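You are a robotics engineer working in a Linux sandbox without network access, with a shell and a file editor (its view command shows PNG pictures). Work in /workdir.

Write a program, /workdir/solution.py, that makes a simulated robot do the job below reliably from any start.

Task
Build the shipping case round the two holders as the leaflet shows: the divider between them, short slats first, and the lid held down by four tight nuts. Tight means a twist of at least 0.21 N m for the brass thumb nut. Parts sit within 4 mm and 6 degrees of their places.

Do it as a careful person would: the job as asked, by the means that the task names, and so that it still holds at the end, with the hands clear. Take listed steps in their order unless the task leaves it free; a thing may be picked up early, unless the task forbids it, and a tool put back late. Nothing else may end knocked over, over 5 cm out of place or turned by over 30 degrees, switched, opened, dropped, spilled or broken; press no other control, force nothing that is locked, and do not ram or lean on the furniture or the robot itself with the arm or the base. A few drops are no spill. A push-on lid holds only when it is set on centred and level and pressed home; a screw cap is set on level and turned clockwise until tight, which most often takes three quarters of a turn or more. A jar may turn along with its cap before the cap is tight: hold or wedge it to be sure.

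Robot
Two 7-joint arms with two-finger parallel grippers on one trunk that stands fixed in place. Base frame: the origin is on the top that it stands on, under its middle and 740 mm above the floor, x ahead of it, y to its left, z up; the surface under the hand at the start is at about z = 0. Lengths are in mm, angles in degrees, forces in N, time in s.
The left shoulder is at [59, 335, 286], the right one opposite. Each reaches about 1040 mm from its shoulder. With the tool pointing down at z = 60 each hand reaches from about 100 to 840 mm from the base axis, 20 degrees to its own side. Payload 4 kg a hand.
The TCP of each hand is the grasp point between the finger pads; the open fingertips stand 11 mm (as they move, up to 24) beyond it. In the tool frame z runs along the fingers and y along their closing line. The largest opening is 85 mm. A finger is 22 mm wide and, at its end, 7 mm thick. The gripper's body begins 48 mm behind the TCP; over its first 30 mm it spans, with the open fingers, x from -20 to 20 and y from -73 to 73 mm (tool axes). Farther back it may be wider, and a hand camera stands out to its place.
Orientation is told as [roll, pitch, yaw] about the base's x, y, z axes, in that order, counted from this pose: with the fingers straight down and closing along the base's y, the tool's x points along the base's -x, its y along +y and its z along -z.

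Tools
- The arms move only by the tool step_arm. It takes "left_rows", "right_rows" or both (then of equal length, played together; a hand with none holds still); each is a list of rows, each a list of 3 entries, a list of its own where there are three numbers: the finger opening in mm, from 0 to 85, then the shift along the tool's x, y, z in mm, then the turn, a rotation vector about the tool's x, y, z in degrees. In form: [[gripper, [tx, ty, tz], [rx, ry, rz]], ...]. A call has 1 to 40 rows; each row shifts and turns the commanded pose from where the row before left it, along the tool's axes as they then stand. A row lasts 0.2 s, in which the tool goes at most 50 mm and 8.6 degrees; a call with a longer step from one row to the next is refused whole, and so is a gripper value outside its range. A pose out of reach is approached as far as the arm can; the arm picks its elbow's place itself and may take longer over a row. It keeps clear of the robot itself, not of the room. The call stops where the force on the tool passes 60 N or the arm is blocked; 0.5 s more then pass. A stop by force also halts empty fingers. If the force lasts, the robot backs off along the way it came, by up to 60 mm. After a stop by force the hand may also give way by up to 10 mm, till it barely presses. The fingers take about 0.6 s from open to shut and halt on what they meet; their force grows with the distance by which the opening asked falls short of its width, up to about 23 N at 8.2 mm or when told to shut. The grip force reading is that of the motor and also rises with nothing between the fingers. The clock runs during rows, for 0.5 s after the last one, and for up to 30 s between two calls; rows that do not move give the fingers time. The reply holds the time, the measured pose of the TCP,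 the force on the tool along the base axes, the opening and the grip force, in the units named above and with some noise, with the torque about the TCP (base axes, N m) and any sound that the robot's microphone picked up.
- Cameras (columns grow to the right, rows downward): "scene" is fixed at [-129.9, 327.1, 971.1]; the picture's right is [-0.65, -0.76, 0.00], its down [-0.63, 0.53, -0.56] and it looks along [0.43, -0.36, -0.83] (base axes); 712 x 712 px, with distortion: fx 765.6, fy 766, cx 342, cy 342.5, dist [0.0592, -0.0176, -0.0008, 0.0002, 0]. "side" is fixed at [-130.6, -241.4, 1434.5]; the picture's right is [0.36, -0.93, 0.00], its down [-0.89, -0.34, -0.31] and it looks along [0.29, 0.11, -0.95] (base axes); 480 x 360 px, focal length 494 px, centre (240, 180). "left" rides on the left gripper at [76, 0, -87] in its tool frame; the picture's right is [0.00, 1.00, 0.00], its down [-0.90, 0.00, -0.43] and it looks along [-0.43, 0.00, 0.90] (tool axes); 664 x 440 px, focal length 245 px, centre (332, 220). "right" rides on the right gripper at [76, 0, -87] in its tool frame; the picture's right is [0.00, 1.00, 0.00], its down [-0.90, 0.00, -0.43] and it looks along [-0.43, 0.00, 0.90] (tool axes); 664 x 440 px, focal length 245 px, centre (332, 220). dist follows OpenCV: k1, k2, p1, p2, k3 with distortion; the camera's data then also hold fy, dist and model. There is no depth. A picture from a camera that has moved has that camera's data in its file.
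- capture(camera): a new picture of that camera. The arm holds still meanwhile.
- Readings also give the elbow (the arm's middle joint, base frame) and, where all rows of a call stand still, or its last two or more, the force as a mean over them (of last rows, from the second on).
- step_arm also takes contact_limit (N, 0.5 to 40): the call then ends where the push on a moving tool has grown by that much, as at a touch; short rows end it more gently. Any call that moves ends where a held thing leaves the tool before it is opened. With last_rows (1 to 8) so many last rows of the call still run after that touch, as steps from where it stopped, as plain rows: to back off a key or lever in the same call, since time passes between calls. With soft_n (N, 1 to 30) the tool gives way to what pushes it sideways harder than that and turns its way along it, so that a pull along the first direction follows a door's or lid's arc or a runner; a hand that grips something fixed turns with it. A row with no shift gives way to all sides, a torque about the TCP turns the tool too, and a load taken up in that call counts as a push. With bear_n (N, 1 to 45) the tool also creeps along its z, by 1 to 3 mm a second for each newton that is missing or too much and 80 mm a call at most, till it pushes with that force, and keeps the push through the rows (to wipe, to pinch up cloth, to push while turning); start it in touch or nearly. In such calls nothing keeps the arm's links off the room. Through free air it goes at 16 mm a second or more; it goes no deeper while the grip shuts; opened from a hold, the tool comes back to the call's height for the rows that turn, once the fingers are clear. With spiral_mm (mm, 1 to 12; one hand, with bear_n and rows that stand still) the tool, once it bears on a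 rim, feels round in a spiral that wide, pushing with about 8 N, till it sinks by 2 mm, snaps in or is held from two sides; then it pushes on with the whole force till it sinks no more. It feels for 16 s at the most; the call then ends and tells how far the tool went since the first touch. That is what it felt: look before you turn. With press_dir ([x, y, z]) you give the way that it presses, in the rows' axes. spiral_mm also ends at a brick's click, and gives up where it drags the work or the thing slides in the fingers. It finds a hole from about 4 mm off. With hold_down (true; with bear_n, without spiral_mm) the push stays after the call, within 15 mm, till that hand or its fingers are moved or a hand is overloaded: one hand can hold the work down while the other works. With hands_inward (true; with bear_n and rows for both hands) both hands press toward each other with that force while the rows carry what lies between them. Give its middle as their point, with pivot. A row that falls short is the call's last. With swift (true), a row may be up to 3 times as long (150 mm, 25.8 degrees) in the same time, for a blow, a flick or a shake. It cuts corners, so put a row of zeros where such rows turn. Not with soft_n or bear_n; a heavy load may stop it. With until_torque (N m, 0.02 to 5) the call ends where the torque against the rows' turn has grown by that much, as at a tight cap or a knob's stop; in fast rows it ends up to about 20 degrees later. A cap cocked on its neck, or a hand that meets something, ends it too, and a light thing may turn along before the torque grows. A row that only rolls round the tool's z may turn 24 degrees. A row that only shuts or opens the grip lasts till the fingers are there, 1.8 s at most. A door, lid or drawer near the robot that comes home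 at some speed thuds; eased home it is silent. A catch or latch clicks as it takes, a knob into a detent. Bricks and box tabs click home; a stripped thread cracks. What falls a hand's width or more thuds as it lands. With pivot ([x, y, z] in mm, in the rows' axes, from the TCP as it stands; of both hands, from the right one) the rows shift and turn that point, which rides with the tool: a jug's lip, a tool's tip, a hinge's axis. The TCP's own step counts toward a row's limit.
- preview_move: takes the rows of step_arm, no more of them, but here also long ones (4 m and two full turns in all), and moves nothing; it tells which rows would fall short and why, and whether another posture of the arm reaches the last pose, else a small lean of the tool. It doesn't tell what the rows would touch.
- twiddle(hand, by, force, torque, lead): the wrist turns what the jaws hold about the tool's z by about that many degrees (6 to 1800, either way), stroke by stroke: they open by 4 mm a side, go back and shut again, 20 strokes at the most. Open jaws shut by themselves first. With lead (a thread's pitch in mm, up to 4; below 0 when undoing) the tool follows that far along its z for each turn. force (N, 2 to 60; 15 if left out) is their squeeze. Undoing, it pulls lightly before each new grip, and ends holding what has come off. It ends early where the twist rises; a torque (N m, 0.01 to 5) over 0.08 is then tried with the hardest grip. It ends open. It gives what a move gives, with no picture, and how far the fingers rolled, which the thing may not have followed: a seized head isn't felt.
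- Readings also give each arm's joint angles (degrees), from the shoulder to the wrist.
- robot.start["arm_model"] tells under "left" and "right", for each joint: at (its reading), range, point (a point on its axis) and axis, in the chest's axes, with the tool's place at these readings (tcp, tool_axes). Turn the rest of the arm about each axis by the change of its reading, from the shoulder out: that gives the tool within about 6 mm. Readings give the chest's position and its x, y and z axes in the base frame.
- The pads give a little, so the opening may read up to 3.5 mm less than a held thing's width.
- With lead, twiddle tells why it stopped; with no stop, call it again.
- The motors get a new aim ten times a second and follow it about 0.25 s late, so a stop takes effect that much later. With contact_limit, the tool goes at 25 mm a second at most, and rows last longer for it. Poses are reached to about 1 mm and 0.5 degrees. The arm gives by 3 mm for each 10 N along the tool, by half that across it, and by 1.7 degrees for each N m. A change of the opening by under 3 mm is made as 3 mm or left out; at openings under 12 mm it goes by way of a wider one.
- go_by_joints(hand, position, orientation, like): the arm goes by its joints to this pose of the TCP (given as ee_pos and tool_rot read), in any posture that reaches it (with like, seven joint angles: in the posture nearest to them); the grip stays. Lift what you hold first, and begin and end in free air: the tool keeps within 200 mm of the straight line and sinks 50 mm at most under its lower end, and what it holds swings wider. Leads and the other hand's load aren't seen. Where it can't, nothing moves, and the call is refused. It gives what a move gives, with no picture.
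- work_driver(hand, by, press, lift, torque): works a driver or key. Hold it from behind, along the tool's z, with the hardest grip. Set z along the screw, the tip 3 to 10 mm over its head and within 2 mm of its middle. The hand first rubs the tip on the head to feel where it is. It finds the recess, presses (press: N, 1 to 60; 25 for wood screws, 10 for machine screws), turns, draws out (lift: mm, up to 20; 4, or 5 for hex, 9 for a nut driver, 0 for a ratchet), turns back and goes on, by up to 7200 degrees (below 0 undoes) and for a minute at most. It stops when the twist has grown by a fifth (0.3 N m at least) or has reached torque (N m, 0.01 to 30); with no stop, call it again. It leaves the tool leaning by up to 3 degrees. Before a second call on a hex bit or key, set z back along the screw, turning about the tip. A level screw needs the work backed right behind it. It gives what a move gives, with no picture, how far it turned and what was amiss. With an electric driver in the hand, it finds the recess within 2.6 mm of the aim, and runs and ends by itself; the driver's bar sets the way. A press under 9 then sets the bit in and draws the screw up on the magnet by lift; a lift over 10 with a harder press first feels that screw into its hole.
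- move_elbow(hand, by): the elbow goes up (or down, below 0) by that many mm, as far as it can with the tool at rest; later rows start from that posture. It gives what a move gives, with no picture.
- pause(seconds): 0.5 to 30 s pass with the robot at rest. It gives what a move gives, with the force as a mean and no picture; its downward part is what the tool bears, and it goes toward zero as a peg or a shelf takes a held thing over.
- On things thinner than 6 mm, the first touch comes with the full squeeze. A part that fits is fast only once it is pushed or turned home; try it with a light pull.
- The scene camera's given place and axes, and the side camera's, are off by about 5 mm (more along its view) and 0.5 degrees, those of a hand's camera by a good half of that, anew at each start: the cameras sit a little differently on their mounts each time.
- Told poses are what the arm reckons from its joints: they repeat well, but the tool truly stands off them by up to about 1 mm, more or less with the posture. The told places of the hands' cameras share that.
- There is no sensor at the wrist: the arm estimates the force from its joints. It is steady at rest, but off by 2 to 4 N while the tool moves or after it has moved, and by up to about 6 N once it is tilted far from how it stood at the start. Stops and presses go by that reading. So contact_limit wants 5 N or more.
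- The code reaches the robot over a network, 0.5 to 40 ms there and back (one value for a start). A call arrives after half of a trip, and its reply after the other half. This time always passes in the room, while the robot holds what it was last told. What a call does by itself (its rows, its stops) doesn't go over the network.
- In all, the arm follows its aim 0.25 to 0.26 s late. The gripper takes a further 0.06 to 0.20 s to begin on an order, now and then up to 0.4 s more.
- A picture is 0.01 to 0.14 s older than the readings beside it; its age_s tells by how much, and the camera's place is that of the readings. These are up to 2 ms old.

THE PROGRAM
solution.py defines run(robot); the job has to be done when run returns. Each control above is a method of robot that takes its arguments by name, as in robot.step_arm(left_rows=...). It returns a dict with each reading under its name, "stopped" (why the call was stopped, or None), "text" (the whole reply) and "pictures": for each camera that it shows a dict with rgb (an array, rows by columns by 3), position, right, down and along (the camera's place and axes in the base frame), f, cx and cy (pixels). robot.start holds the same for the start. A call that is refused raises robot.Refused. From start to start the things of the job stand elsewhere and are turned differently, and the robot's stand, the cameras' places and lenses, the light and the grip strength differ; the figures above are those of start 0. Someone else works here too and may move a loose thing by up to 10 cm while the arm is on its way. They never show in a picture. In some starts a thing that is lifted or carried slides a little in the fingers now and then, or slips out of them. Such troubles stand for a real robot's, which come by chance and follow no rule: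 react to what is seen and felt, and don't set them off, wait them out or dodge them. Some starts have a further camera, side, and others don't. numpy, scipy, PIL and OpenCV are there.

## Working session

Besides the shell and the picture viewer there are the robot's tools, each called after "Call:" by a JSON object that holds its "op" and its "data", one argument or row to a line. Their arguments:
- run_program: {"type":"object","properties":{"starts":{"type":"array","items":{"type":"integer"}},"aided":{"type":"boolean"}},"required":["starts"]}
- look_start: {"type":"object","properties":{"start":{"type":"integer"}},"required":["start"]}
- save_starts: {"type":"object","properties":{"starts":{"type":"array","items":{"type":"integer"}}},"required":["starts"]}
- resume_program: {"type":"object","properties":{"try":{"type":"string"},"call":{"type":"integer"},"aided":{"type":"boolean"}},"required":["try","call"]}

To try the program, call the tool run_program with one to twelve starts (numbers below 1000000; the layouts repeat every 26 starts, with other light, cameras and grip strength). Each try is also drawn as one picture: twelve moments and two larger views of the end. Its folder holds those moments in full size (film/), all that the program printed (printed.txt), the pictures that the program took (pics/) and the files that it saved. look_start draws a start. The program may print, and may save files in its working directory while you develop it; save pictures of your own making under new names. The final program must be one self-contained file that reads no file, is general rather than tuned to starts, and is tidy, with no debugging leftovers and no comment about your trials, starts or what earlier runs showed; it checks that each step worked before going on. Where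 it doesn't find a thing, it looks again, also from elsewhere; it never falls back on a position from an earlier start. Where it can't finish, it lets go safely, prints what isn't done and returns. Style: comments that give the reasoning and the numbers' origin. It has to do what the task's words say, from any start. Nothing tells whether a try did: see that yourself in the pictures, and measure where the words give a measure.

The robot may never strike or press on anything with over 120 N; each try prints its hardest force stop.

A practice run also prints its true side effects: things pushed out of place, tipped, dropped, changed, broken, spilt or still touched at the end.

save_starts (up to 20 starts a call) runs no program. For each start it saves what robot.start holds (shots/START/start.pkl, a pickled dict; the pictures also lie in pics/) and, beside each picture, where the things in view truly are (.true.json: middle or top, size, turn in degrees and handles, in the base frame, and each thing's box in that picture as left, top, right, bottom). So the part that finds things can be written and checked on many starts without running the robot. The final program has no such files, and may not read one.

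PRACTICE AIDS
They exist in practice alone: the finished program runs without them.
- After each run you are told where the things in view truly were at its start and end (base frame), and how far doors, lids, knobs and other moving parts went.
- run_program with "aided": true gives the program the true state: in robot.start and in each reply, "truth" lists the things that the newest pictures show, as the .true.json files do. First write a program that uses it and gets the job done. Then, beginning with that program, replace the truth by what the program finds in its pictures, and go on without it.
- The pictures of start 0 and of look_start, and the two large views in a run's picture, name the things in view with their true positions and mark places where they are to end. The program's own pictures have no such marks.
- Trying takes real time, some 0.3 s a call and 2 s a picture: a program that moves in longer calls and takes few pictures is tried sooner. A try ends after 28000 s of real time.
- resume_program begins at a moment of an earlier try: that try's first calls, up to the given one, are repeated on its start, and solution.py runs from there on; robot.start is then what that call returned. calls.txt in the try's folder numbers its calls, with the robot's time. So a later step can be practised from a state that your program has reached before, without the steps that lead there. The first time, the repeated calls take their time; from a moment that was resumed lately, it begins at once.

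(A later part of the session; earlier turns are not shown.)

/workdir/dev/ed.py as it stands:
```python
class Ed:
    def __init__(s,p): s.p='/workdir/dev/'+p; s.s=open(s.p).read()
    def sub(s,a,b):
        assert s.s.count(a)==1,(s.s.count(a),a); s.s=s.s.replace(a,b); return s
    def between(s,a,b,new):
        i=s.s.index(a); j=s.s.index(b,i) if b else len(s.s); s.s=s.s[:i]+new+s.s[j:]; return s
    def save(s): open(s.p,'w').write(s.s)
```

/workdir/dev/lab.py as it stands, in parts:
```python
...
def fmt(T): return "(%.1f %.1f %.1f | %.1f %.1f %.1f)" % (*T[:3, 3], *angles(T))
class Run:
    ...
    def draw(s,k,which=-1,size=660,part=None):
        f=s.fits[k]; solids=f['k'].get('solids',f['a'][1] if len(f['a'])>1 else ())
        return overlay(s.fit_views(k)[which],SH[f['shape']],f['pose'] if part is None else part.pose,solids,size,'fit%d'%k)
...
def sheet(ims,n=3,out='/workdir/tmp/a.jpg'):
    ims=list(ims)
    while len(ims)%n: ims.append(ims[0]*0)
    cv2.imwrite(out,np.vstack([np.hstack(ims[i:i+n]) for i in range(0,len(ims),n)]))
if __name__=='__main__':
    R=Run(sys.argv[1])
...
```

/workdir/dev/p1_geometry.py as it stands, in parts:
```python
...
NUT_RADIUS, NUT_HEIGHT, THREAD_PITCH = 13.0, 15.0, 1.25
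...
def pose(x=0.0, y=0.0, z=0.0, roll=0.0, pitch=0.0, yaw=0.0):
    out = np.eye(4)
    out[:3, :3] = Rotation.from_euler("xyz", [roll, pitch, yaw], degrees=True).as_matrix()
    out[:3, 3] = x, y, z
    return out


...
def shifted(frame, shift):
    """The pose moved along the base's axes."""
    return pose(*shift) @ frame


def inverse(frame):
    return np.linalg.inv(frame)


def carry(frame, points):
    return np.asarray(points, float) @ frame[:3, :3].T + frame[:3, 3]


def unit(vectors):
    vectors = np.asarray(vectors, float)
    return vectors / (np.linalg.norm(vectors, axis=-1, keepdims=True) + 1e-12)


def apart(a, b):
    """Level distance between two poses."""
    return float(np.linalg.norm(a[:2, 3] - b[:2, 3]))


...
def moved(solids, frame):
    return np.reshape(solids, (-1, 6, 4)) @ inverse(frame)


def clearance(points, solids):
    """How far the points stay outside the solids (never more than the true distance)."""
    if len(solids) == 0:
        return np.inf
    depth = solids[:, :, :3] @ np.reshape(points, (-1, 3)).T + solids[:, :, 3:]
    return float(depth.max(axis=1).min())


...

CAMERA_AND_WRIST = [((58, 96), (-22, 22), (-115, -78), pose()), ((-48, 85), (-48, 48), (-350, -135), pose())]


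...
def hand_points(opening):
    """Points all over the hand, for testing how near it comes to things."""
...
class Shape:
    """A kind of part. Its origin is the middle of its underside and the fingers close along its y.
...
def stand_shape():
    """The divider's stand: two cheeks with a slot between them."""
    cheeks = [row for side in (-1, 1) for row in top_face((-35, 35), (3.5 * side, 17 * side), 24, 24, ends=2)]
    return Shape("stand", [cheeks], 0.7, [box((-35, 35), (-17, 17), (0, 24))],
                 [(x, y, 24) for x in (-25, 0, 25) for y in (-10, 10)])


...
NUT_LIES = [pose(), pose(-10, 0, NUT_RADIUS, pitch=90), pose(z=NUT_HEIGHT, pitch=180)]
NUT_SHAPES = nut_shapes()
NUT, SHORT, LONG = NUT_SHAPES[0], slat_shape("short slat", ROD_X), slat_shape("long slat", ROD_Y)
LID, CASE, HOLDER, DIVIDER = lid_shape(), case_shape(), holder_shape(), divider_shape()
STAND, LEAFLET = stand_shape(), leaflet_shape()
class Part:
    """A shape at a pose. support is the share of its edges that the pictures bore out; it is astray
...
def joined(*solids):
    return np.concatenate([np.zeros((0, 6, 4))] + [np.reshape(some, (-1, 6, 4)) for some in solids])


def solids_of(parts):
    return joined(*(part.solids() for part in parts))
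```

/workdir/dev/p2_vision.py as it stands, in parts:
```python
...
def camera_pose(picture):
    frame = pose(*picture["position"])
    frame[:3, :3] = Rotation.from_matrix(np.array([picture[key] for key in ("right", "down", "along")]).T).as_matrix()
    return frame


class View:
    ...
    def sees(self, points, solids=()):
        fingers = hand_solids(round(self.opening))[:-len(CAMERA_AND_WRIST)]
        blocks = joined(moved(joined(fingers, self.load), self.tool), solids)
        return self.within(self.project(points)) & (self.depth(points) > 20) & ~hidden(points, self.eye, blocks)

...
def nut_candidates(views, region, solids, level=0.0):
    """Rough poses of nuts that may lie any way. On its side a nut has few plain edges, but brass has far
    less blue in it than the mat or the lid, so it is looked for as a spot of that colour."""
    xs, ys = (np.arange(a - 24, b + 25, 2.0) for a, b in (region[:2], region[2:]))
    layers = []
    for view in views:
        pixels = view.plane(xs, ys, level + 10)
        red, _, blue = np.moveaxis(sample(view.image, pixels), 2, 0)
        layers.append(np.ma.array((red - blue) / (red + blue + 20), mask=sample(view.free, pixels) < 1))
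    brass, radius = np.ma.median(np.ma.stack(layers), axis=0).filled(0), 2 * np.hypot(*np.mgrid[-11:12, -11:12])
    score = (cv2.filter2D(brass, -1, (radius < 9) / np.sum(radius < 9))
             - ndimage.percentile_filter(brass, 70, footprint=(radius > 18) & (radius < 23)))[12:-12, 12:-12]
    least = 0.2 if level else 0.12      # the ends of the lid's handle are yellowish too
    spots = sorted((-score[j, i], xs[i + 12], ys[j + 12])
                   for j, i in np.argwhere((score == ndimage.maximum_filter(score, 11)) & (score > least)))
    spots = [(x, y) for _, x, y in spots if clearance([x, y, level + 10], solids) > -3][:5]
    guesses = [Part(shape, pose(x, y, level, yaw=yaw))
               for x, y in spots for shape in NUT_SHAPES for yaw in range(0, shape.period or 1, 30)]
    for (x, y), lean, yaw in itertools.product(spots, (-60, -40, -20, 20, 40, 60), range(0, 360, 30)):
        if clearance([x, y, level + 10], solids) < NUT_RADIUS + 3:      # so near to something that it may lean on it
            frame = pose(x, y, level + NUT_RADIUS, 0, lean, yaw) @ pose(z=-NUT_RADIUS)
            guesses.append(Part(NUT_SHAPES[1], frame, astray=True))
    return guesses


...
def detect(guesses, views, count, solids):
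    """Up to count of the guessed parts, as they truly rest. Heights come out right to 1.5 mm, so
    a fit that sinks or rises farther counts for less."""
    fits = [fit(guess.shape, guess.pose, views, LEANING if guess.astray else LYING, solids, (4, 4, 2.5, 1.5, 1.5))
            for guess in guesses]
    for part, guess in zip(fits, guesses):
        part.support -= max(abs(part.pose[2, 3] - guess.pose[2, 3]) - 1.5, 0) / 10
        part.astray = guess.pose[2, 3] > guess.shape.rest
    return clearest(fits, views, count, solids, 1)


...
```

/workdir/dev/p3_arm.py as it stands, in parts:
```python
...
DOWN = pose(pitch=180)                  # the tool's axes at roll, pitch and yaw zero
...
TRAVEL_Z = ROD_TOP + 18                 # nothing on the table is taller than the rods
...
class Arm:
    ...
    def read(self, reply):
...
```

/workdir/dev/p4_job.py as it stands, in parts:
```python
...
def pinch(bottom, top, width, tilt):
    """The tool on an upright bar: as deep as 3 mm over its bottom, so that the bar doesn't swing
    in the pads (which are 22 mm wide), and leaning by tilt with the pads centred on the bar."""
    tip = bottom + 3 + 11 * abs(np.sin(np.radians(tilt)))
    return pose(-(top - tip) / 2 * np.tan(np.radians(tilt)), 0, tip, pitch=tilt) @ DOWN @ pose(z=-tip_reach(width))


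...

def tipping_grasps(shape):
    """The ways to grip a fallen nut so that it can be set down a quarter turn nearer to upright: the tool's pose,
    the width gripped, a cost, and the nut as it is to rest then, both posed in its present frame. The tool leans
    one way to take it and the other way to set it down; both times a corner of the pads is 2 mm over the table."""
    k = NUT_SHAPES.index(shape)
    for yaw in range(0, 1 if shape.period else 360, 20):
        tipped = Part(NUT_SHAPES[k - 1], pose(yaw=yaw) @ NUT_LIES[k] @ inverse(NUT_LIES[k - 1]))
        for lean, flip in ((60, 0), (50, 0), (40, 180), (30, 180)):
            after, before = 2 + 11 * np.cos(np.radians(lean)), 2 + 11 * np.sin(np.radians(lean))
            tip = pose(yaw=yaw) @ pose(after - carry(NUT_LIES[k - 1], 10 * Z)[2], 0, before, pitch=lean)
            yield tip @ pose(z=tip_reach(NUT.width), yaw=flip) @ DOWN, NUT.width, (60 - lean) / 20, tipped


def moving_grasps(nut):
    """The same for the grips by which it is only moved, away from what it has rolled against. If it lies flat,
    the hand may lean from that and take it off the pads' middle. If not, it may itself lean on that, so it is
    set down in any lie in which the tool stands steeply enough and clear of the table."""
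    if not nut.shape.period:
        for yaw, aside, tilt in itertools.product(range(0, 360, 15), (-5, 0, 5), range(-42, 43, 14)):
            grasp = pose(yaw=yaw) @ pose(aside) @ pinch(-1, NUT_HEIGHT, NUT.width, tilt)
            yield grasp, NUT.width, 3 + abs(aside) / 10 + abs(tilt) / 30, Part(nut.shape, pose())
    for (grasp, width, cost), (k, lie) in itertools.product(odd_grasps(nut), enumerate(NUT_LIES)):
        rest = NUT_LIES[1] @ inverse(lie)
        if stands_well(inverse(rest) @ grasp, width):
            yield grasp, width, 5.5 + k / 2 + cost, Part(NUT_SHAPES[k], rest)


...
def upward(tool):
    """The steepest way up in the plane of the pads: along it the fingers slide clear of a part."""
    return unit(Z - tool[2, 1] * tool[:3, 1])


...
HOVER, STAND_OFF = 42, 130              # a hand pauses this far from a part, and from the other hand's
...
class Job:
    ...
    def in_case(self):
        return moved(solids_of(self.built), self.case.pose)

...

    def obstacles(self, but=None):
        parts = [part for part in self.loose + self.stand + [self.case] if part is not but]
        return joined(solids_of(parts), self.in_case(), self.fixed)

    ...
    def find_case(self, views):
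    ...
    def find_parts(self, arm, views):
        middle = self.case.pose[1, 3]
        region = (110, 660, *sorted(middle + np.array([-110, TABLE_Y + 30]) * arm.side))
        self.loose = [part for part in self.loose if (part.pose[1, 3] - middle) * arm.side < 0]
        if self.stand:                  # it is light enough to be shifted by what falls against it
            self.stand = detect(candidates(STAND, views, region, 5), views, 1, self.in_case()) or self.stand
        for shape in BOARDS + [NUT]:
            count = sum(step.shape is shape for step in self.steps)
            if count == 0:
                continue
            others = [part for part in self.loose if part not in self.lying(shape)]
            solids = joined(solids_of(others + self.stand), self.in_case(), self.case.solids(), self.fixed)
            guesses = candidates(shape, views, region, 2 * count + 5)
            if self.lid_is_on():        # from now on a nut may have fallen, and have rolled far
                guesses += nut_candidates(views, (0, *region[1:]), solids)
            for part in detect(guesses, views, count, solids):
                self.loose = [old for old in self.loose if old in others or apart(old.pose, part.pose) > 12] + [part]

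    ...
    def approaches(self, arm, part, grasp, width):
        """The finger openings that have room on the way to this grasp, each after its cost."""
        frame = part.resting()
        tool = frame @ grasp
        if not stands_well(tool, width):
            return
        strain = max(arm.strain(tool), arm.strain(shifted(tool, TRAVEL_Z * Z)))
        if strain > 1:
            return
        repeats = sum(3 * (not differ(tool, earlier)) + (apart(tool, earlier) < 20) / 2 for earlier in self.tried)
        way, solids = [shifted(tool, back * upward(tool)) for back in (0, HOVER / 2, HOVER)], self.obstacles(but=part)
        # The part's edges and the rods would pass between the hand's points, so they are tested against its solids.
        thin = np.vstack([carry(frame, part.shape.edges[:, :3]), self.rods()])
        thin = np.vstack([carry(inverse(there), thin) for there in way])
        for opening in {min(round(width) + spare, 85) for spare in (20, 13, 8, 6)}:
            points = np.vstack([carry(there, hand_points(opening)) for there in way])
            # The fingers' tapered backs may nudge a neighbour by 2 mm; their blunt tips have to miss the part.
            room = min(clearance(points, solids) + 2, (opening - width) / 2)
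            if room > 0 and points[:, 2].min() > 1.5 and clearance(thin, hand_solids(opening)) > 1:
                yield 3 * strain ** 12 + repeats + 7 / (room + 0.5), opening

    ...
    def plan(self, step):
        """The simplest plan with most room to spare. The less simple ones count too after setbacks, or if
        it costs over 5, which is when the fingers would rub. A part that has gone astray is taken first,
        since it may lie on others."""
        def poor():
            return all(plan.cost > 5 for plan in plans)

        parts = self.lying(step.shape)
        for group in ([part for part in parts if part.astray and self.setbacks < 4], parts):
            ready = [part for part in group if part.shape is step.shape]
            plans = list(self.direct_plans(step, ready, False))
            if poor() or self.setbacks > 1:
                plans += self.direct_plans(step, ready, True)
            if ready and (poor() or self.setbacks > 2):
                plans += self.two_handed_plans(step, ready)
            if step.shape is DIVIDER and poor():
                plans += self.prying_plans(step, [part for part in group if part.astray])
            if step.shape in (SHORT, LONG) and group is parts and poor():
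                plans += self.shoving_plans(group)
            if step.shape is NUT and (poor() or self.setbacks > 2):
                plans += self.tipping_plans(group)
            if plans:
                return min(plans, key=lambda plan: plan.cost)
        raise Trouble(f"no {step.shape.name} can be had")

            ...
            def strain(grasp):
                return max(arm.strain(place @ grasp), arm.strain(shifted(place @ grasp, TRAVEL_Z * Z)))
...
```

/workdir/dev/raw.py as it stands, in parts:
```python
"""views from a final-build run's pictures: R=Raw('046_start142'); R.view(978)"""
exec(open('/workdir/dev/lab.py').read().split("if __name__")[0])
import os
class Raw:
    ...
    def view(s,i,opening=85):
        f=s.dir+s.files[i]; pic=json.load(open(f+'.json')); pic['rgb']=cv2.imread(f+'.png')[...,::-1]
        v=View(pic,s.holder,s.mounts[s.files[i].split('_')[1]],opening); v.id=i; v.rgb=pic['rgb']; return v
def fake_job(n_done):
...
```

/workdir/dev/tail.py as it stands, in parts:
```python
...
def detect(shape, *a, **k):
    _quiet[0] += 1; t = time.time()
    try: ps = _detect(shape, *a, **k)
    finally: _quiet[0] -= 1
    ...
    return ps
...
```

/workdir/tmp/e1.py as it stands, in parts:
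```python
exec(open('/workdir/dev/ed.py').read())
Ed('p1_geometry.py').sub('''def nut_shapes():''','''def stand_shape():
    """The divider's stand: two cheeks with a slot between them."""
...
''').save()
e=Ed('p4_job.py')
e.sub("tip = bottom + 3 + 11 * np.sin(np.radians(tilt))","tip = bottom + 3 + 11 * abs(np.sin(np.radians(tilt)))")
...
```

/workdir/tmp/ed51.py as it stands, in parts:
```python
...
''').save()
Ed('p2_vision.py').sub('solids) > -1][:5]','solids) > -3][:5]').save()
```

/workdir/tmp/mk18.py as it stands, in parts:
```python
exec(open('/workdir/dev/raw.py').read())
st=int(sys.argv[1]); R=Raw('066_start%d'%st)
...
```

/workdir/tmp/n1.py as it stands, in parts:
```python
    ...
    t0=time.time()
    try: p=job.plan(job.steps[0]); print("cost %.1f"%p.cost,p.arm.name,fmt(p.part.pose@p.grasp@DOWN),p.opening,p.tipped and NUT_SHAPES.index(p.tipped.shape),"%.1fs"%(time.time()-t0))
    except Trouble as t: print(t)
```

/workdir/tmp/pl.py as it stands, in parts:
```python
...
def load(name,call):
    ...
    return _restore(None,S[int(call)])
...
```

```bash
cd /workdir && sed -n '170,176p;199,205p;229,235p;285,291p' runs/067_start186/log.txt | cut -c1-250; python3 - <<'E'
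exec(open('/workdir/dev/lab.py').read().split("if __name__")[0])
R=Run(67)
ks=[k for k,f in enumerate(R.fits) if f['shape']=='nut' and f['views'][0]>=214]
print(ks)
ims=[]
for k in ks[:6]:
    i=R.fits[k]['views'][0]; im=cv2.resize(cv2.imread(R.file[i]),(531,352),interpolation=cv2.INTER_AREA); cv2.putText(im,str(i),(5,25),0,.8,(0,0,255),2); ims.append(im)
sheet(ims)
E
```

```text
   plan 9.8s cost 8.1 left nut  (312.8 -23.4 0.7 | 0.0 -0.0 0.0) tool (303.3 -23.4 28.7 | 0.0 -14.0 -0.0) w26 o46   
#255 t1187.2 r5.8 step_arm right {'right_rows': 11} [420.2, -500.4, 298.7] [-0.1, -0.1, -40.1] F [0.8, 0.1, 1.1] M [0.1, -0.06, 0.15] w 85.3 g0 q [-74, 34, -81, 91, 34, 84, 131]  
#256 t1191.3 r1.9 step_arm left {'left_rows': 17} [301.8, -24.1, 231.2] [-0.2, -13.9, 0.1] F [0.8, -2.9, 1.5] M [0.23, 0.3, -0.07] w 46.3 g0 q [19, 33, -69, 102, 47, 71, 77]  
   fit17 nut  [258] (313.3 -22.4 0.1 | -0.0 -0.0 0.0) moved [0.5, 1.0, 0.1, -0.0, -0.0, 0.0] s0.79
#259 t1193.9 r2.2 step_arm left {'left_rows': 5} [306.9, -23.3, 87.3] [-0.3, -16.4, 0.1] F [1.2, 3.8, 39.0] M [0.31, -0.49, 0.37] w 46.3 g0 q [30, 44, -55, 115, 68, 56, 55]  
#260 t1194.6 r3.6 step_arm left {'left_rows': 1} [306.8, -22.4, 88.4] [0.0, -16.9, -0.4] F [-0.1, -2.7, 6.4] M [0.42, 0.13, 0.13] w 46.3 g0 q [30, 44, -54, 115, 68, 56, 56]  
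!! TROUBLE the left hand didn't get where it was sent: out of reach
   plan 10.9s cost 8.9 left nut  (313.0 -21.6 -0.0 | -0.0 -0.0 0.0) tool (303.8 -21.6 28.4 | -0.0 -28.0 0.0) w26 o46   
#296 t1260.9 r6.4 step_arm right {'right_rows': 14} [419.6, -500.3, 298.9] [0.2, 0.0, -40.0] F [2.1, 0.3, 0.3] M [-0.08, 0.19, 0.02] w 85.3 g0 q [-75, 38, -86, 91, 38, 86, 127]  
#297 t1265.7 r1.9 step_arm left {'left_rows': 21} [305.0, -21.9, 231.1] [-0.1, -27.9, 0.0] F [1.1, -0.7, 1.6] M [0.01, 0.11, 0.04] w 46.3 g0 q [30, 28, -62, 110, 58, 70, 63]  
   fit18 nut  [299] (313.4 -22.3 0.1 | -0.0 -0.0 0.0) moved [0.4, -0.7, 0.1, -0.0, -0.0, 0.0] s0.60
#300 t1268.4 r0.8 step_arm left {'left_rows': 5} [304.7, -22.1, 71.0] [0.1, -27.8, 0.0] F [1.2, -0.7, 2.2] M [-0.1, 0.4, -0.08] w 46.3 g0 q [41, 46, -48, 120, 81, 61, 36]  
   fit19 nut  [302] (313.5 -22.1 0.1 | 0.0 -0.0 0.0) moved [0.0, 0.2, 0.1, 0.0, -0.0, 0.0] s0.33
!! TROUBLE the nut isn't where it was
   plan 10.9s cost 9.6 left nut  (312.9 -21.4 0.6 | -0.0 -0.0 0.0) tool (298.7 -21.4 29.0 | -0.0 -28.0 0.0) w26 o46   
#341 t1343.2 r7.2 step_arm right {'right_rows': 11} [420.5, -500.4, 300.5] [0.0, -0.3, -40.0] F [1.8, 0.9, 1.9] M [0.07, 0.17, 0.04] w 85.3 g0 q [-75, 41, -90, 91, 41, 89, 124]  
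#342 t1347.9 r2.6 step_arm left {'left_rows': 21} [298.4, -21.1, 231.6] [-0.1, -28.0, 0.2] F [2.4, -2.3, 3.6] M [0.11, 0.59, 0.19] w 46.3 g0 q [27, 33, -71, 110, 62, 76, 59]  
   fit20 nut  [344] (313.4 -22.3 0.1 | -0.0 -0.0 0.0) moved [0.5, -0.9, 0.1, -0.0, -0.0, -0.0] s0.69
#345 t1350.5 r0.8 step_arm left {'left_rows': 5} [299.2, -22.2, 70.2] [0.2, -28.0, -0.3] F [0.7, -0.5, 5.4] M [-0.27, 0.31, 0.12] w 46.3 g0 q [38, 50, -56, 120, 84, 67, 34]  
   fit21 nut  [347] (313.5 -22.1 0.2 | 0.0 -0.0 0.0) moved [0.1, 0.2, 0.2, 0.0, -0.0, 0.0] s0.40
!! TROUBLE the nut isn't where it was
   plan 10.2s cost 10.3 right nut  (312.8 -24.0 -0.0 | -0.0 -0.0 0.0) tool (304.0 -21.6 28.4 | 0.0 -28.0 -15.0) w26 o46   
#420 t1473.8 r6.1 step_arm left {'left_rows': 10} [418.6, 500.2, 300.6] [-0.1, -0.2, 40.3] F [-0.6, -0.8, 4.6] M [0.07, 0.05, -0.03] w 85.3 g0 q [-75, 35, -83, 92, 34, 84, 130]  
#421 t1478.5 r2.3 step_arm right {'right_rows': 21} [303.5, -22.2, 233.3] [0.2, -27.9, -15.2] F [2.4, 0.5, -1.2] M [0.02, 0.31, -0.18] w 46.3 g0 q [25, 30, -68, 110, 56, 79, 49]  
   fit22 nut  [423] (313.5 -22.0 0.1 | -0.0 -0.0 -0.0) moved [0.7, 2.0, 0.1, -0.0, -0.0, -0.0] s0.67
#424 t1481.2 r3.0 step_arm right {'right_rows': 5} [303.5, -19.1, 69.5] [-0.2, -27.9, -14.8] F [2.5, -0.3, 0.3] M [0.07, 0.49, 0.03] w 46.3 g0 q [38, 49, -53, 121, 77, 68, 24]  
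   fit23 nut  [426] (314.0 -22.6 0.1 | -0.0 -0.0 -0.0) moved [0.5, -0.6, 0.1, -0.0, -0.0, -0.0] s0.35
!! TROUBLE the nut isn't where it was
[16, 17, 18, 19, 20, 21, 22, 23]
```

View /workdir/tmp/a.jpg

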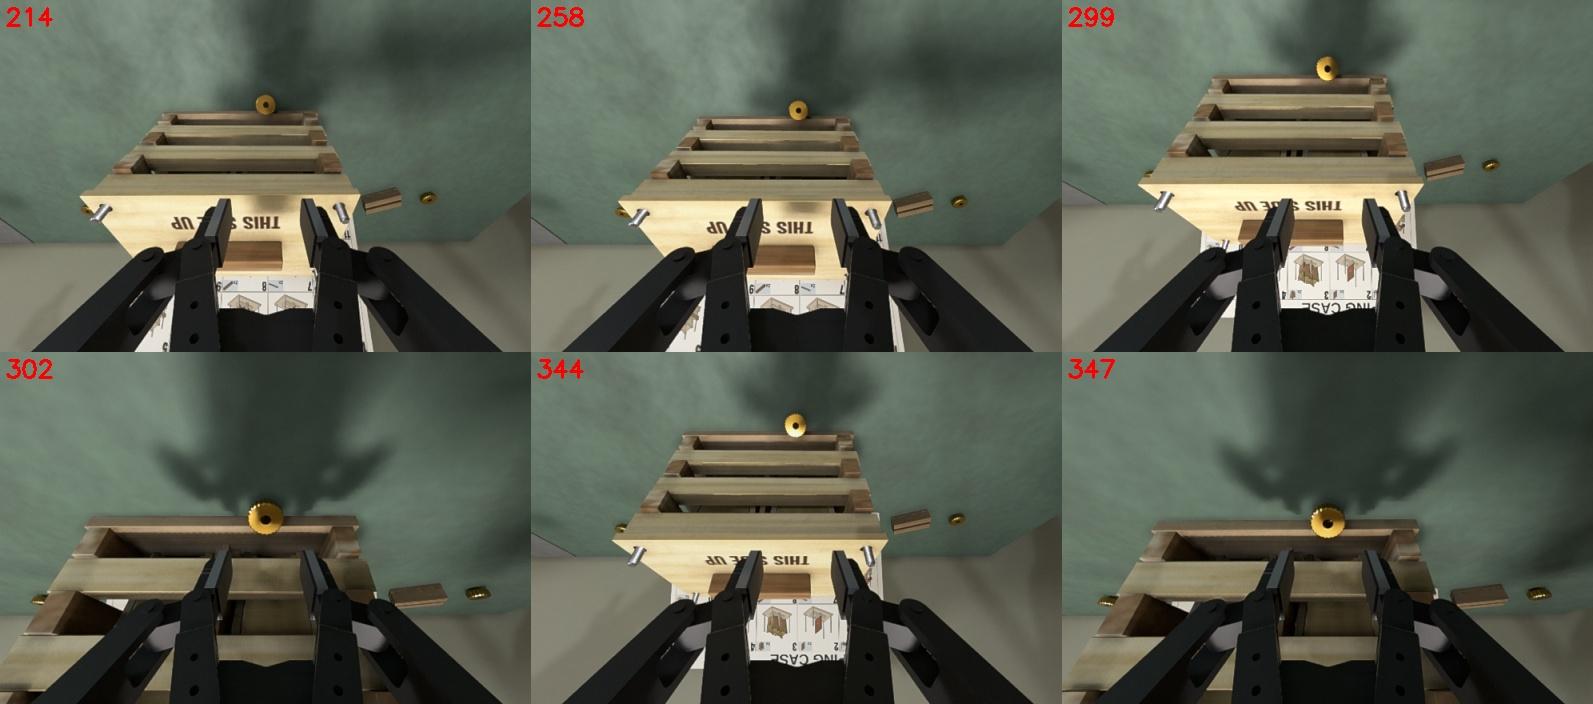

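```bash
cd /workdir && grep -l MEET runs/*/log.txt | tail -5; python3 - <<'E'
exec(open('/workdir/dev/lab.py').read().split("if __name__")[0])
R=Run(67)
ims=[R.draw(k,size=450) for k in (19,21,23)]
a=cv2.imread('/workdir/keep/066_start194/film/11_1793s.png'); print(a.shape)
s=a.shape[0]/400
ims.append(cv2.resize(a[int(130*s):int(290*s),int(210*s):int(370*s)],(450,450),interpolation=cv2.INTER_CUBIC))
a=cv2.imread('/workdir/start0/pics/000_scene.png'); ims.append(cv2.resize(a,(450,450)))
a=cv2.imread('/workdir/keep/066_start194/film/06_639s.png'); ims.append(cv2.resize(a[int(110*s):int(270*s),int(220*s):int(380*s)],(450,450),interpolation=cv2.INTER_CUBIC))
sheet(ims)
E
```

```text
runs/040_start11/log.txt
runs/040_start13/log.txt
runs/040_start15/log.txt
runs/040_start9/log.txt
runs/041_start126/log.txt
(400, 640, 3)
```

View /workdir/tmp/a.jpg

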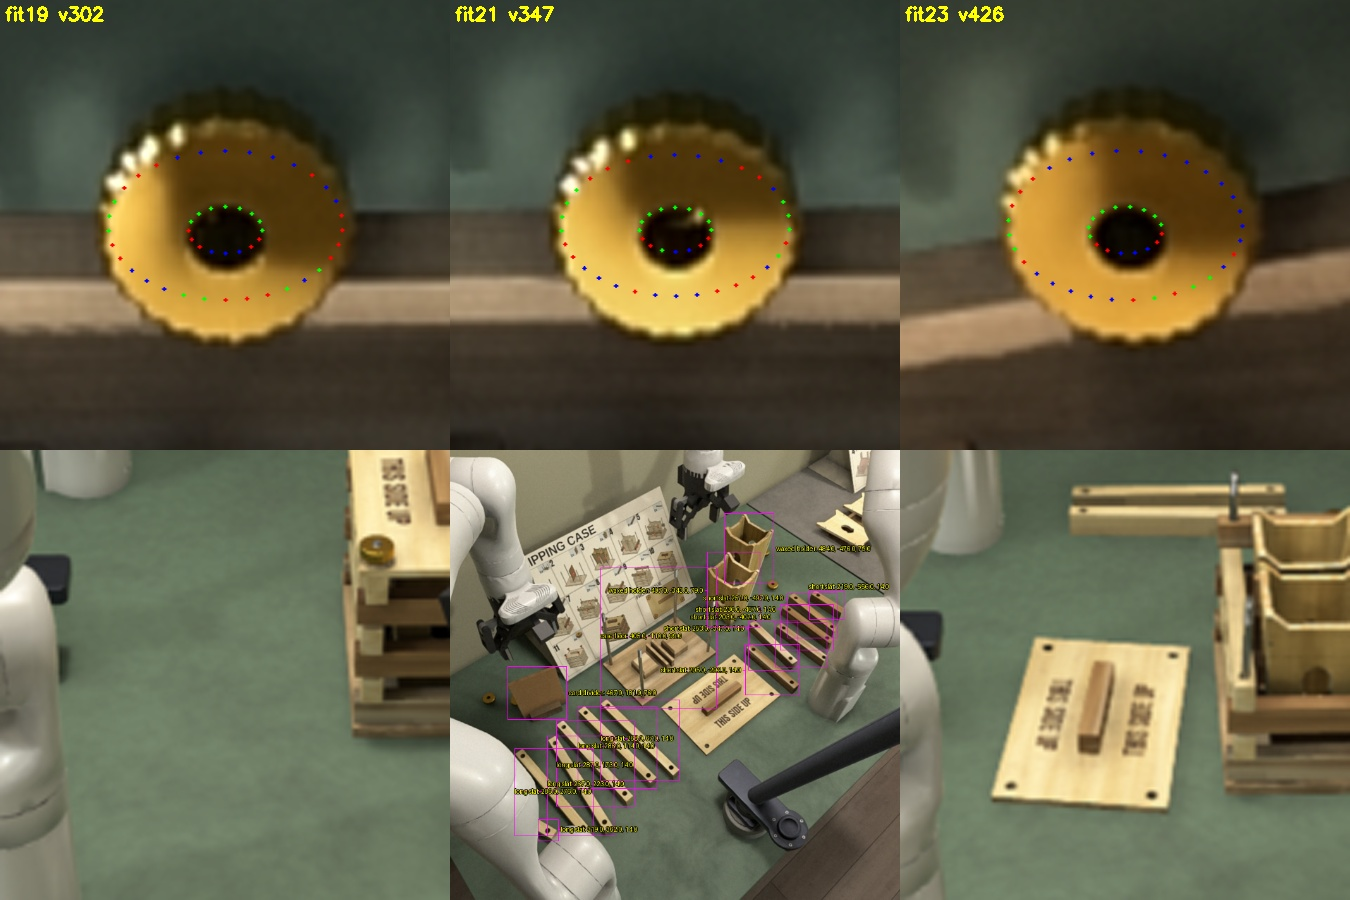

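```bash
cd /workdir && cat > tmp/h1.py <<'E'
exec(open('/workdir/dev/lab.py').read().split("if __name__")[0])
ims=[]
for f in sorted(glob.glob('/workdir/shots/*/start.pkl')):
    s=pickle.load(open(f,'rb'))
    for cam in ('scene','side','left','right'):
        if cam not in s['pictures']: continue
        p=s['pictures'][cam]
        for h in ('left','right'):
            if h==cam: continue
            T=pose(*s[h+'_ee_pos'],*s[h+'_tool_rot'])@DOWN; C=camera_pose(p); c=carry(T,(0,0,-90))
            d=unit(carry(inverse(T),C[:3,3])+90*Z); dist=np.linalg.norm(C[:3,3]-c)
            def pr(P):
                L=carry(inverse(C),P); K=np.array([[p['f'],0,p['cx']-.5],[0,p.get('fy',p['f']),p['cy']-.5],[0,0,1.]])
                return cv2.projectPoints(L.reshape(-1,3),np.zeros(3),np.zeros(3),K,np.array(p.get('dist',[0]*5),float))[0].reshape(-1,2)
            q=pr(c)[0]; H,W=p['rgb'].shape[:2]
            if carry(inverse(C),c)[2]<50 or not(20<q[0]<W-20 and 20<q[1]<H-20): continue
            z=530/(260*p['f']/carry(inverse(C),c)[2]); M=np.array([[z,0,265-z*q[0]],[0,z,265-z*q[1]]])
            im=cv2.warpAffine(np.ascontiguousarray(p['rgb'][...,::-1]),M,(530,530),flags=cv2.INTER_CUBIC)
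            im=(255*(im/255.)**.6).astype(np.uint8)
            for line in ([(-19.5,0,-30),(-19.5,0,-64),(-38,0,-64),(-38,0,-135),(-48,0,-135),(-48,0,-220)],[(19.5,0,-30),(19.5,0,-64),(38,0,-64),(38,0,-78),(96,0,-78),(96,0,-115),(85,0,-135),(85,0,-220)]):
                cv2.polylines(im,[(pr(carry(T,line))@M[:,:2].T+M[:,2]).astype(np.int32)],False,(0,0,255),1)
            ims.append((abs(d[1])**3*p['f']/dist,f.split('/')[-2]+cam+h,im))
ims.sort(key=lambda a:-a[0]); print([(round(a[0],2),a[1]) for a in ims[:6]]); sheet([a[2] for a in ims[:6]])
E
python3 tmp/h1.py
```

```text
[(np.float64(0.66), '13sceneright'), (np.float64(0.61), '2sceneright'), (np.float64(0.56), '20sceneleft'), (np.float64(0.56), '25sceneleft'), (np.float64(0.53), '1sceneright'), (np.float64(0.51), '20sceneright')]
```

View /workdir/tmp/a.jpg

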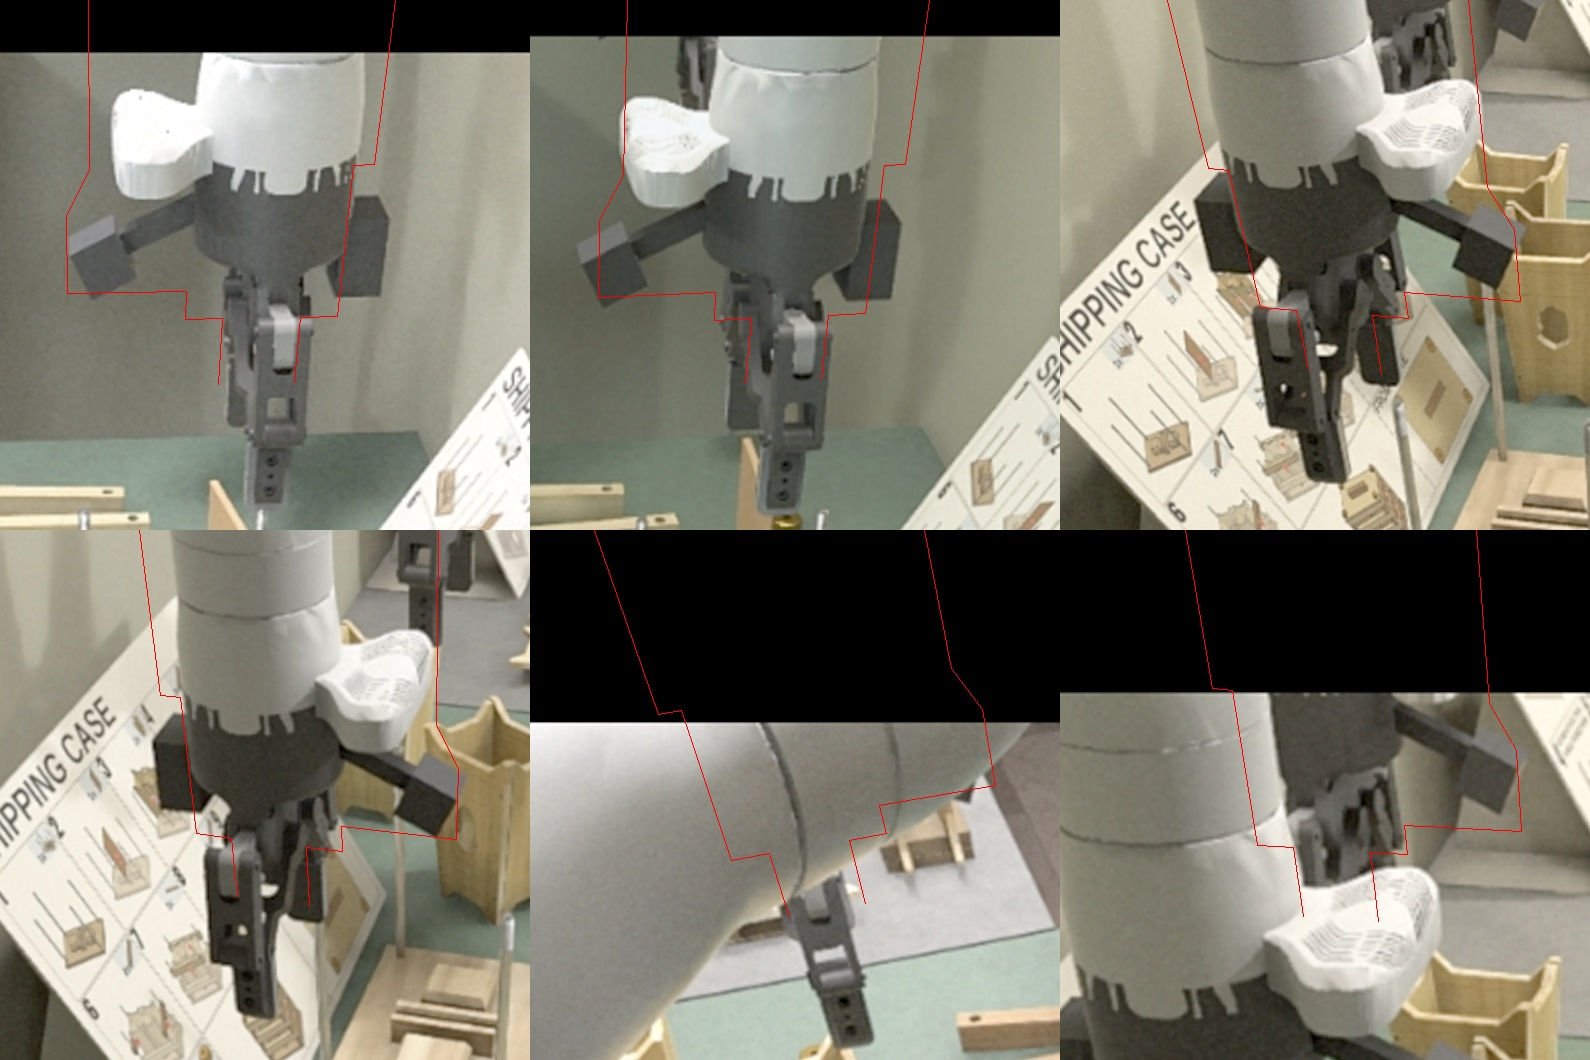

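```bash
cd /workdir && cat > tmp/e2.py <<'E'
exec(open('/workdir/dev/ed.py').read())
Ed('p1_geometry.py').sub('''CAMERA_AND_WRIST = [((58, 96), (-22, 22), (-115, -78), pose()), ((-48, 85), (-48, 48), (-350, -135), pose())]
''','''# What the hand's own camera can't see: itself, the box on the other side of the palm, and the wrist
CAMERA_AND_WRIST = [((58, 96), (-22, 22), (-115, -78), pose()), ((-58, -38), (-18, 18), (-122, -82), pose()),
                    ((-48, 85), (-48, 48), (-350, -135), pose())]
''').sub('Shape("stand", [cheeks], 0.7,','Shape("stand", [cheeks], 0.8,').save()
Ed('p2_vision.py').between('    for (x, y), lean, yaw in itertools.product(spots, (-60','    return guesses','''    for (x, y), lean, yaw in itertools.product(spots, (25, 50, 70, 110, 130, 150), range(0, 360, 30)):
        if clearance([x, y, level + 10], solids) < NUT_RADIUS + 3:      # so near to something that it may lean on it
            k, frame = round(lean / 90), pose(x, y, level + NUT_RADIUS, 0, lean, yaw) @ pose(z=-10)
            guesses.append(Part(NUT_SHAPES[k], frame @ inverse(NUT_LIES[k]), astray=True))
''').sub("part.astray = guess.pose[2, 3] > guess.shape.rest","part.astray = guess.astray or guess.pose[2, 3] > guess.shape.rest").save()
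e=Ed('p4_job.py')
e.sub("views, 1, self.in_case()) or self.stand","views, 1, self.fixed) or self.stand")
e.sub('''    def obstacles(self, but=None):''','''    def overhung(self):
        """The room under the slats and the lid, which a hand that comes from above can't get into."""
        solids = solids_of(part for part in self.built if part.shape in (SHORT, LONG, LID))
        solids[:, 4, 3] = 0             # their undersides, lowered to the table
        return moved(solids, self.case.pose)

    def obstacles(self, but=None):''')
e.sub('''        way, solids = [shifted(tool, back * upward(tool)) for back in (0, HOVER / 2, HOVER)], self.obstacles(but=part)
''','''        way = [shifted(tool, back * upward(tool)) for back in (0, HOVER / 2, HOVER)]
        solids = joined(self.obstacles(but=part), self.overhung())
''')
e.sub('''            ready = [part for part in group if part.shape is step.shape]
''','''            ready = [part for part in group if part.shape not in NUT_SHAPES or lies_upright(part)]
''')
e.sub('''def tipping_grasps(shape):''','''def lies_upright(nut):
    """Whether a nut is ready to be set on. One that leans on the case's floor does so by 19 degrees or more."""
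    return nut.shape is NUT and nut.pose[2, 2] > np.cos(np.radians(10))


def tipping_grasps(shape):''')
e.save()
E
python3 tmp/e2.py && cat > tmp/n5.py <<'E'
exec(open('/workdir/dev/raw.py').read())
import re
R=Run(sys.argv[1]); job=fake_job(17)
L=open(R.dir+'/log.txt').read()
marks=[(int(m[0]),m[1]) for m in re.findall(r'== call (\d+) real \d+s: (\w+)',L)]
job.stand=[Part(STAND,pose(600,580))]
for (a,w),(b,_) in zip(marks,marks[1:]):
    if w!='survey': continue
    ids=[i for i in R.views if a<i<=b]; vs=[R.view(i) for i in ids]; arm=job.arms[R.views[ids[0]]['hand']=='left']
    job.find_case(vs)
    if a<int(sys.argv[2]): continue
    job.find_parts(arm,vs)
    near=[p for p in job.loose if apart(p.pose,job.case.pose)<220]
    print(a,arm.name,fmt(job.stand[0].pose),[(NUT_SHAPES.index(p.shape),fmt(p.pose),round(p.support,2),bool(p.astray)) for p in near])
    job.loose=near
    if near and len(sys.argv)>3:
        t0=time.time()
        try: p=job.plan(job.steps[0]); print("   cost %.1f"%p.cost,p.arm.name,fmt(p.part.pose@p.grasp@DOWN),p.opening,p.tipped and NUT_SHAPES.index(p.tipped.shape),"%.1fs"%(time.time()-t0))
        except Trouble as t: print(t)
E
python3 tmp/n5.py 67 50 p
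```

```text
55 left (515.2 219.8 -0.4 | -0.1 -0.1 115.3) [(0, '(447.0 86.7 0.0 | -0.0 -0.0 -0.0)', 0.98, False)]
   cost 7.7 left (449.3 95.6 28.4 | 0.0 -28.0 -105.0) 46 0 6.5s
124 left (519.7 222.1 -0.4 | -0.1 -0.1 113.1) []
175 left (519.8 221.7 -0.4 | -0.2 0.0 113.2) [(0, '(312.9 -21.7 1.7 | -0.0 -0.0 0.0)', np.float64(0.78), False)]
   cost 7.9 left (303.7 -21.7 30.1 | -0.0 -28.0 0.0) 46 0 12.6s
217 left (519.7 221.7 -0.2 | -0.1 -0.0 113.2) [(0, '(312.8 -23.4 0.7 | 0.0 -0.0 0.0)', 0.64, False)]
   cost 7.9 left (303.6 -23.4 29.1 | 0.0 -28.0 -0.0) 46 0 11.4s
235 right (519.7 221.7 -0.2 | -0.1 -0.0 113.2) [(0, '(312.8 -23.4 0.7 | 0.0 -0.0 0.0)', 0.64, False)]
   cost 7.8 left (303.6 -23.4 29.1 | 0.0 -28.0 -0.0) 46 0 11.9s
261 left (519.4 221.7 -0.0 | -0.0 -0.1 113.1) [(0, '(313.1 -23.8 0.0 | -0.0 -0.0 -0.0)', 0.63, False)]
   cost 7.9 left (303.9 -23.8 28.4 | -0.0 -28.0 0.0) 46 0 11.8s
279 right (519.4 221.7 -0.0 | -0.0 -0.1 113.1) [(0, '(313.0 -21.6 -0.0 | -0.0 -0.0 0.0)', 0.72, False)]
   cost 7.9 left (303.8 -21.6 28.4 | -0.0 -28.0 0.0) 46 0 12.6s
303 left (519.1 222.0 0.3 | -0.1 -0.1 112.8) [(0, '(318.2 -22.1 4.1 | -0.6 20.5 178.4)', 1.0, True)]
no nut can be had
321 right (519.1 222.0 0.3 | -0.1 -0.1 112.8) [(0, '(312.9 -21.4 0.6 | -0.0 -0.0 0.0)', 0.62, False)]
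   cost 7.9 left (303.7 -21.4 29.0 | -0.0 -28.0 0.0) 46 0 20.7s
348 left (519.2 221.8 0.2 | -0.0 -0.0 112.9) []
363 right (519.2 221.8 0.2 | -0.0 -0.0 112.9) []
382 right (519.2 221.8 0.2 | -0.0 -0.0 112.9) [(0, '(313.0 -21.6 -0.0 | 0.0 -0.0 0.0)', 0.74, False)]
   cost 7.9 left (303.8 -21.6 28.4 | 0.0 -28.0 -0.0) 46 0 18.9s
400 left (519.6 222.1 0.1 | -0.0 -0.1 113.1) [(0, '(312.8 -24.0 -0.0 | -0.0 -0.0 0.0)', 0.75, False)]
   cost 7.9 left (303.6 -24.0 28.4 | -0.0 -28.0 0.0) 46 0 14.3s
```

```bash
cd /workdir && python3 - <<'E'
exec(open('/workdir/dev/ed.py').read())
Ed('p2_vision.py').sub("solids) < NUT_RADIUS + 3: ","solids) < NUT_RADIUS + 8: ").save()
Ed('p4_job.py').sub('''        for yaw, aside, tilt in itertools.product(range(0, 360, 15), (-5, 0, 5), range(-42, 43, 14)):
            grasp = pose(yaw=yaw) @ pose(aside) @ pinch(-1, NUT_HEIGHT, NUT.width, tilt)
            yield grasp, NUT.width, 3 + abs(aside) / 10 + abs(tilt) / 30, Part(nut.shape, pose())
''','''        for yaw, aside, up, tilt in itertools.product(range(0, 360, 15), (-5, 0, 5), (0, 3), range(-42, 43, 14)):
            grasp = pose(yaw=yaw) @ pose(aside, 0, up) @ pinch(-1, NUT_HEIGHT, NUT.width, tilt)
            yield grasp, NUT.width, 3 + abs(aside) / 10 + up / 3 + abs(tilt) / 30, Part(nut.shape, pose())
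''').save()
E
python3 tmp/n5.py 67 170 p
```

```text
175 left (519.8 221.7 -0.4 | -0.2 0.0 113.2) [(0, '(317.8 -21.6 3.1 | 1.3 19.8 -176.7)', 0.96, True)]
no nut can be had
217 left (519.7 221.7 -0.2 | -0.1 -0.0 113.2) [(0, '(312.8 -23.4 0.7 | 0.0 -0.0 0.0)', 0.64, False)]
   cost 7.9 left (303.6 -23.4 29.1 | 0.0 -28.0 -0.0) 46 0 23.7s
235 right (519.7 221.7 -0.2 | -0.1 -0.0 113.2) [(0, '(312.8 -23.4 0.7 | 0.0 -0.0 0.0)', 0.64, False)]
   cost 7.8 left (303.6 -23.4 29.1 | 0.0 -28.0 -0.0) 46 0 24.8s
261 left (519.4 221.7 -0.0 | -0.0 -0.1 113.1) [(0, '(313.1 -23.8 0.0 | -0.0 -0.0 -0.0)', 0.63, False)]
   cost 7.9 left (303.9 -23.8 28.4 | -0.0 -28.0 0.0) 46 0 25.8s
279 right (519.4 221.7 -0.0 | -0.0 -0.1 113.1) [(0, '(313.0 -21.6 -0.0 | -0.0 -0.0 0.0)', 0.72, False)]
   cost 7.9 left (303.8 -21.6 28.4 | -0.0 -28.0 0.0) 46 0 26.5s
303 left (519.1 222.0 0.3 | -0.1 -0.1 112.8) [(0, '(318.2 -22.1 4.1 | -0.6 20.5 178.4)', 1.0, True)]
   cost 12.3 left (292.4 -31.0 26.7 | 18.8 58.9 -136.8) 32 0 13.0s
321 right (519.1 222.0 0.3 | -0.1 -0.1 112.8) [(0, '(317.9 -22.4 3.8 | -0.2 21.3 179.4)', 0.92, True)]
   cost 9.4 left (302.7 -22.4 29.0 | 0.2 -21.3 -0.6) 34 0 14.8s
348 left (519.2 221.8 0.2 | -0.0 -0.0 112.9) []
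363 right (519.2 221.8 0.2 | -0.0 -0.0 112.9) []
382 right (519.2 221.8 0.2 | -0.0 -0.0 112.9) [(0, '(313.0 -21.6 -0.0 | 0.0 -0.0 0.0)', 0.74, False)]
   cost 7.9 left (303.8 -21.6 28.4 | 0.0 -28.0 -0.0) 46 0 28.6s
400 left (519.6 222.1 0.1 | -0.0 -0.1 113.1) [(0, '(312.8 -24.0 -0.0 | -0.0 -0.0 0.0)', 0.75, False)]
   cost 7.9 left (303.6 -24.0 28.4 | -0.0 -28.0 0.0) 46 0 25.2s
```

```bash
cd /workdir && cat > tmp/n6.py <<'E'
exec(open('/workdir/dev/raw.py').read())
R=Run(67); job=fake_job(17); arm=job.arms[1]
job.find_case([R.view(i) for i in sorted(R.views)[:6]])
for a,b in ((217,235),(261,279),(279,296),(348,363),(363,382),(400,420)):
    vs=[R.view(i) for i in R.views if a<i<=b]; job.find_case(vs)
    solids=joined(job.in_case(),job.case.solids(),job.fixed)
    g=nut_candidates(vs,(250,400,-100,100),solids); print(a,len(g),g and fmt(g[0].pose),[int(v.sees(np.array([[314,-22,14.]]),solids)[0]) for v in vs],[int(v.sees(np.array([[314,-22,14.]]))[0]) for v in vs])
    print('  ',[(NUT_SHAPES.index(p.shape),fmt(p.pose),round(p.support,2)) for p in detect([Part(NUT,pose(317,-22,3.5,0,25,180),astray=True)],vs,1,solids)])
nut=Part(NUT,pose(317.8,-21.6,3.1,1.3,19.8,-176.7),astray=True); job.loose=[nut]
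for up in (0,3):
  for tilt in (0,-14,-28):
    grasp=pose(yaw=180)@pose(0,0,up)@pinch(-1,15,26,tilt); tool=nut.pose@grasp; P=carry(tool,hand_points(46))
    print(up,tilt,fmt(tool@DOWN),P[:,2].min(),arm.strain(tool),arm.strain(shifted(tool,TRAVEL_Z*Z)),clearance(P,job.obstacles(nut)),clearance(P,job.overhung()),list(job.approaches(arm,nut,grasp,26)))
E
python3 tmp/n6.py
```

```text
217 0 [] [1, 0, 0, 0, 1, 0] [1, 0, 0, 1, 1, 1]
   [(0, '(318.5 -22.6 3.4 | -0.4 22.2 179.0)', 0.97)]
261 0 [] [1, 0, 0, 0, 1, 0] [1, 0, 0, 1, 1, 1]
   [(0, '(318.4 -22.5 3.6 | -0.2 20.8 179.4)', 0.99)]
279 0 [] [0, 0, 0, 0, 1] [1, 0, 1, 1, 1]
   [(0, '(317.6 -22.3 4.2 | -0.1 19.4 179.6)', 0.84)]
348 0 [] [0, 0, 0, 0, 1] [1, 0, 0, 1, 1]
   [(0, '(318.7 -21.8 4.6 | -0.2 23.2 179.5)', 0.96)]
363 0 [] [0, 0, 0, 0, 1, 0] [1, 0, 0, 1, 1, 1]
   [(0, '(317.5 -22.2 4.0 | -0.2 19.3 179.5)', 0.87)]
400 0 [] [0, 0, 0, 0, 1, 0] [0, 0, 0, 1, 1, 1]
   [(0, '(318.3 -22.3 4.1 | 0.0 22.1 -179.9)', 1.0)]
0 0 (309.0 -21.5 27.6 | -1.3 -19.8 3.3) 2.683215258381857 0.4351326955288432 0.48674356355476567 -0.015643876881028973 -8.298436316488733 []
0 -14 (304.1 -21.8 27.9 | -1.5 -33.8 3.7) 2.9888475820631726 0.5122704251447829 0.4880810141843079 -13.62810887635976 1.3663809875125708 []
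0 -28 (299.5 -22.0 26.7 | -1.8 -47.8 4.2) 3.2332077046781826 0.5094685298629674 0.5430339039165418 -45.94531347238457 3.628332568467954 []
3 0 (307.9 -21.5 30.4 | -1.3 -19.8 3.3) 5.50513104342939 0.4357112256968759 0.4912307288824244 2.510178916046108 -7.2791867046937 []
3 -14 (303.0 -21.7 30.7 | -1.5 -33.8 3.7) 5.810763367110706 0.5131292074612415 0.4922674358039055 -14.646294360938043 2.3856305993075466 []
3 -28 (298.5 -22.0 29.5 | -1.8 -47.8 4.2) 6.055123489725716 0.5112485477858985 0.5463996187601344 -45.95478031417859 4.64758218026293 []
```

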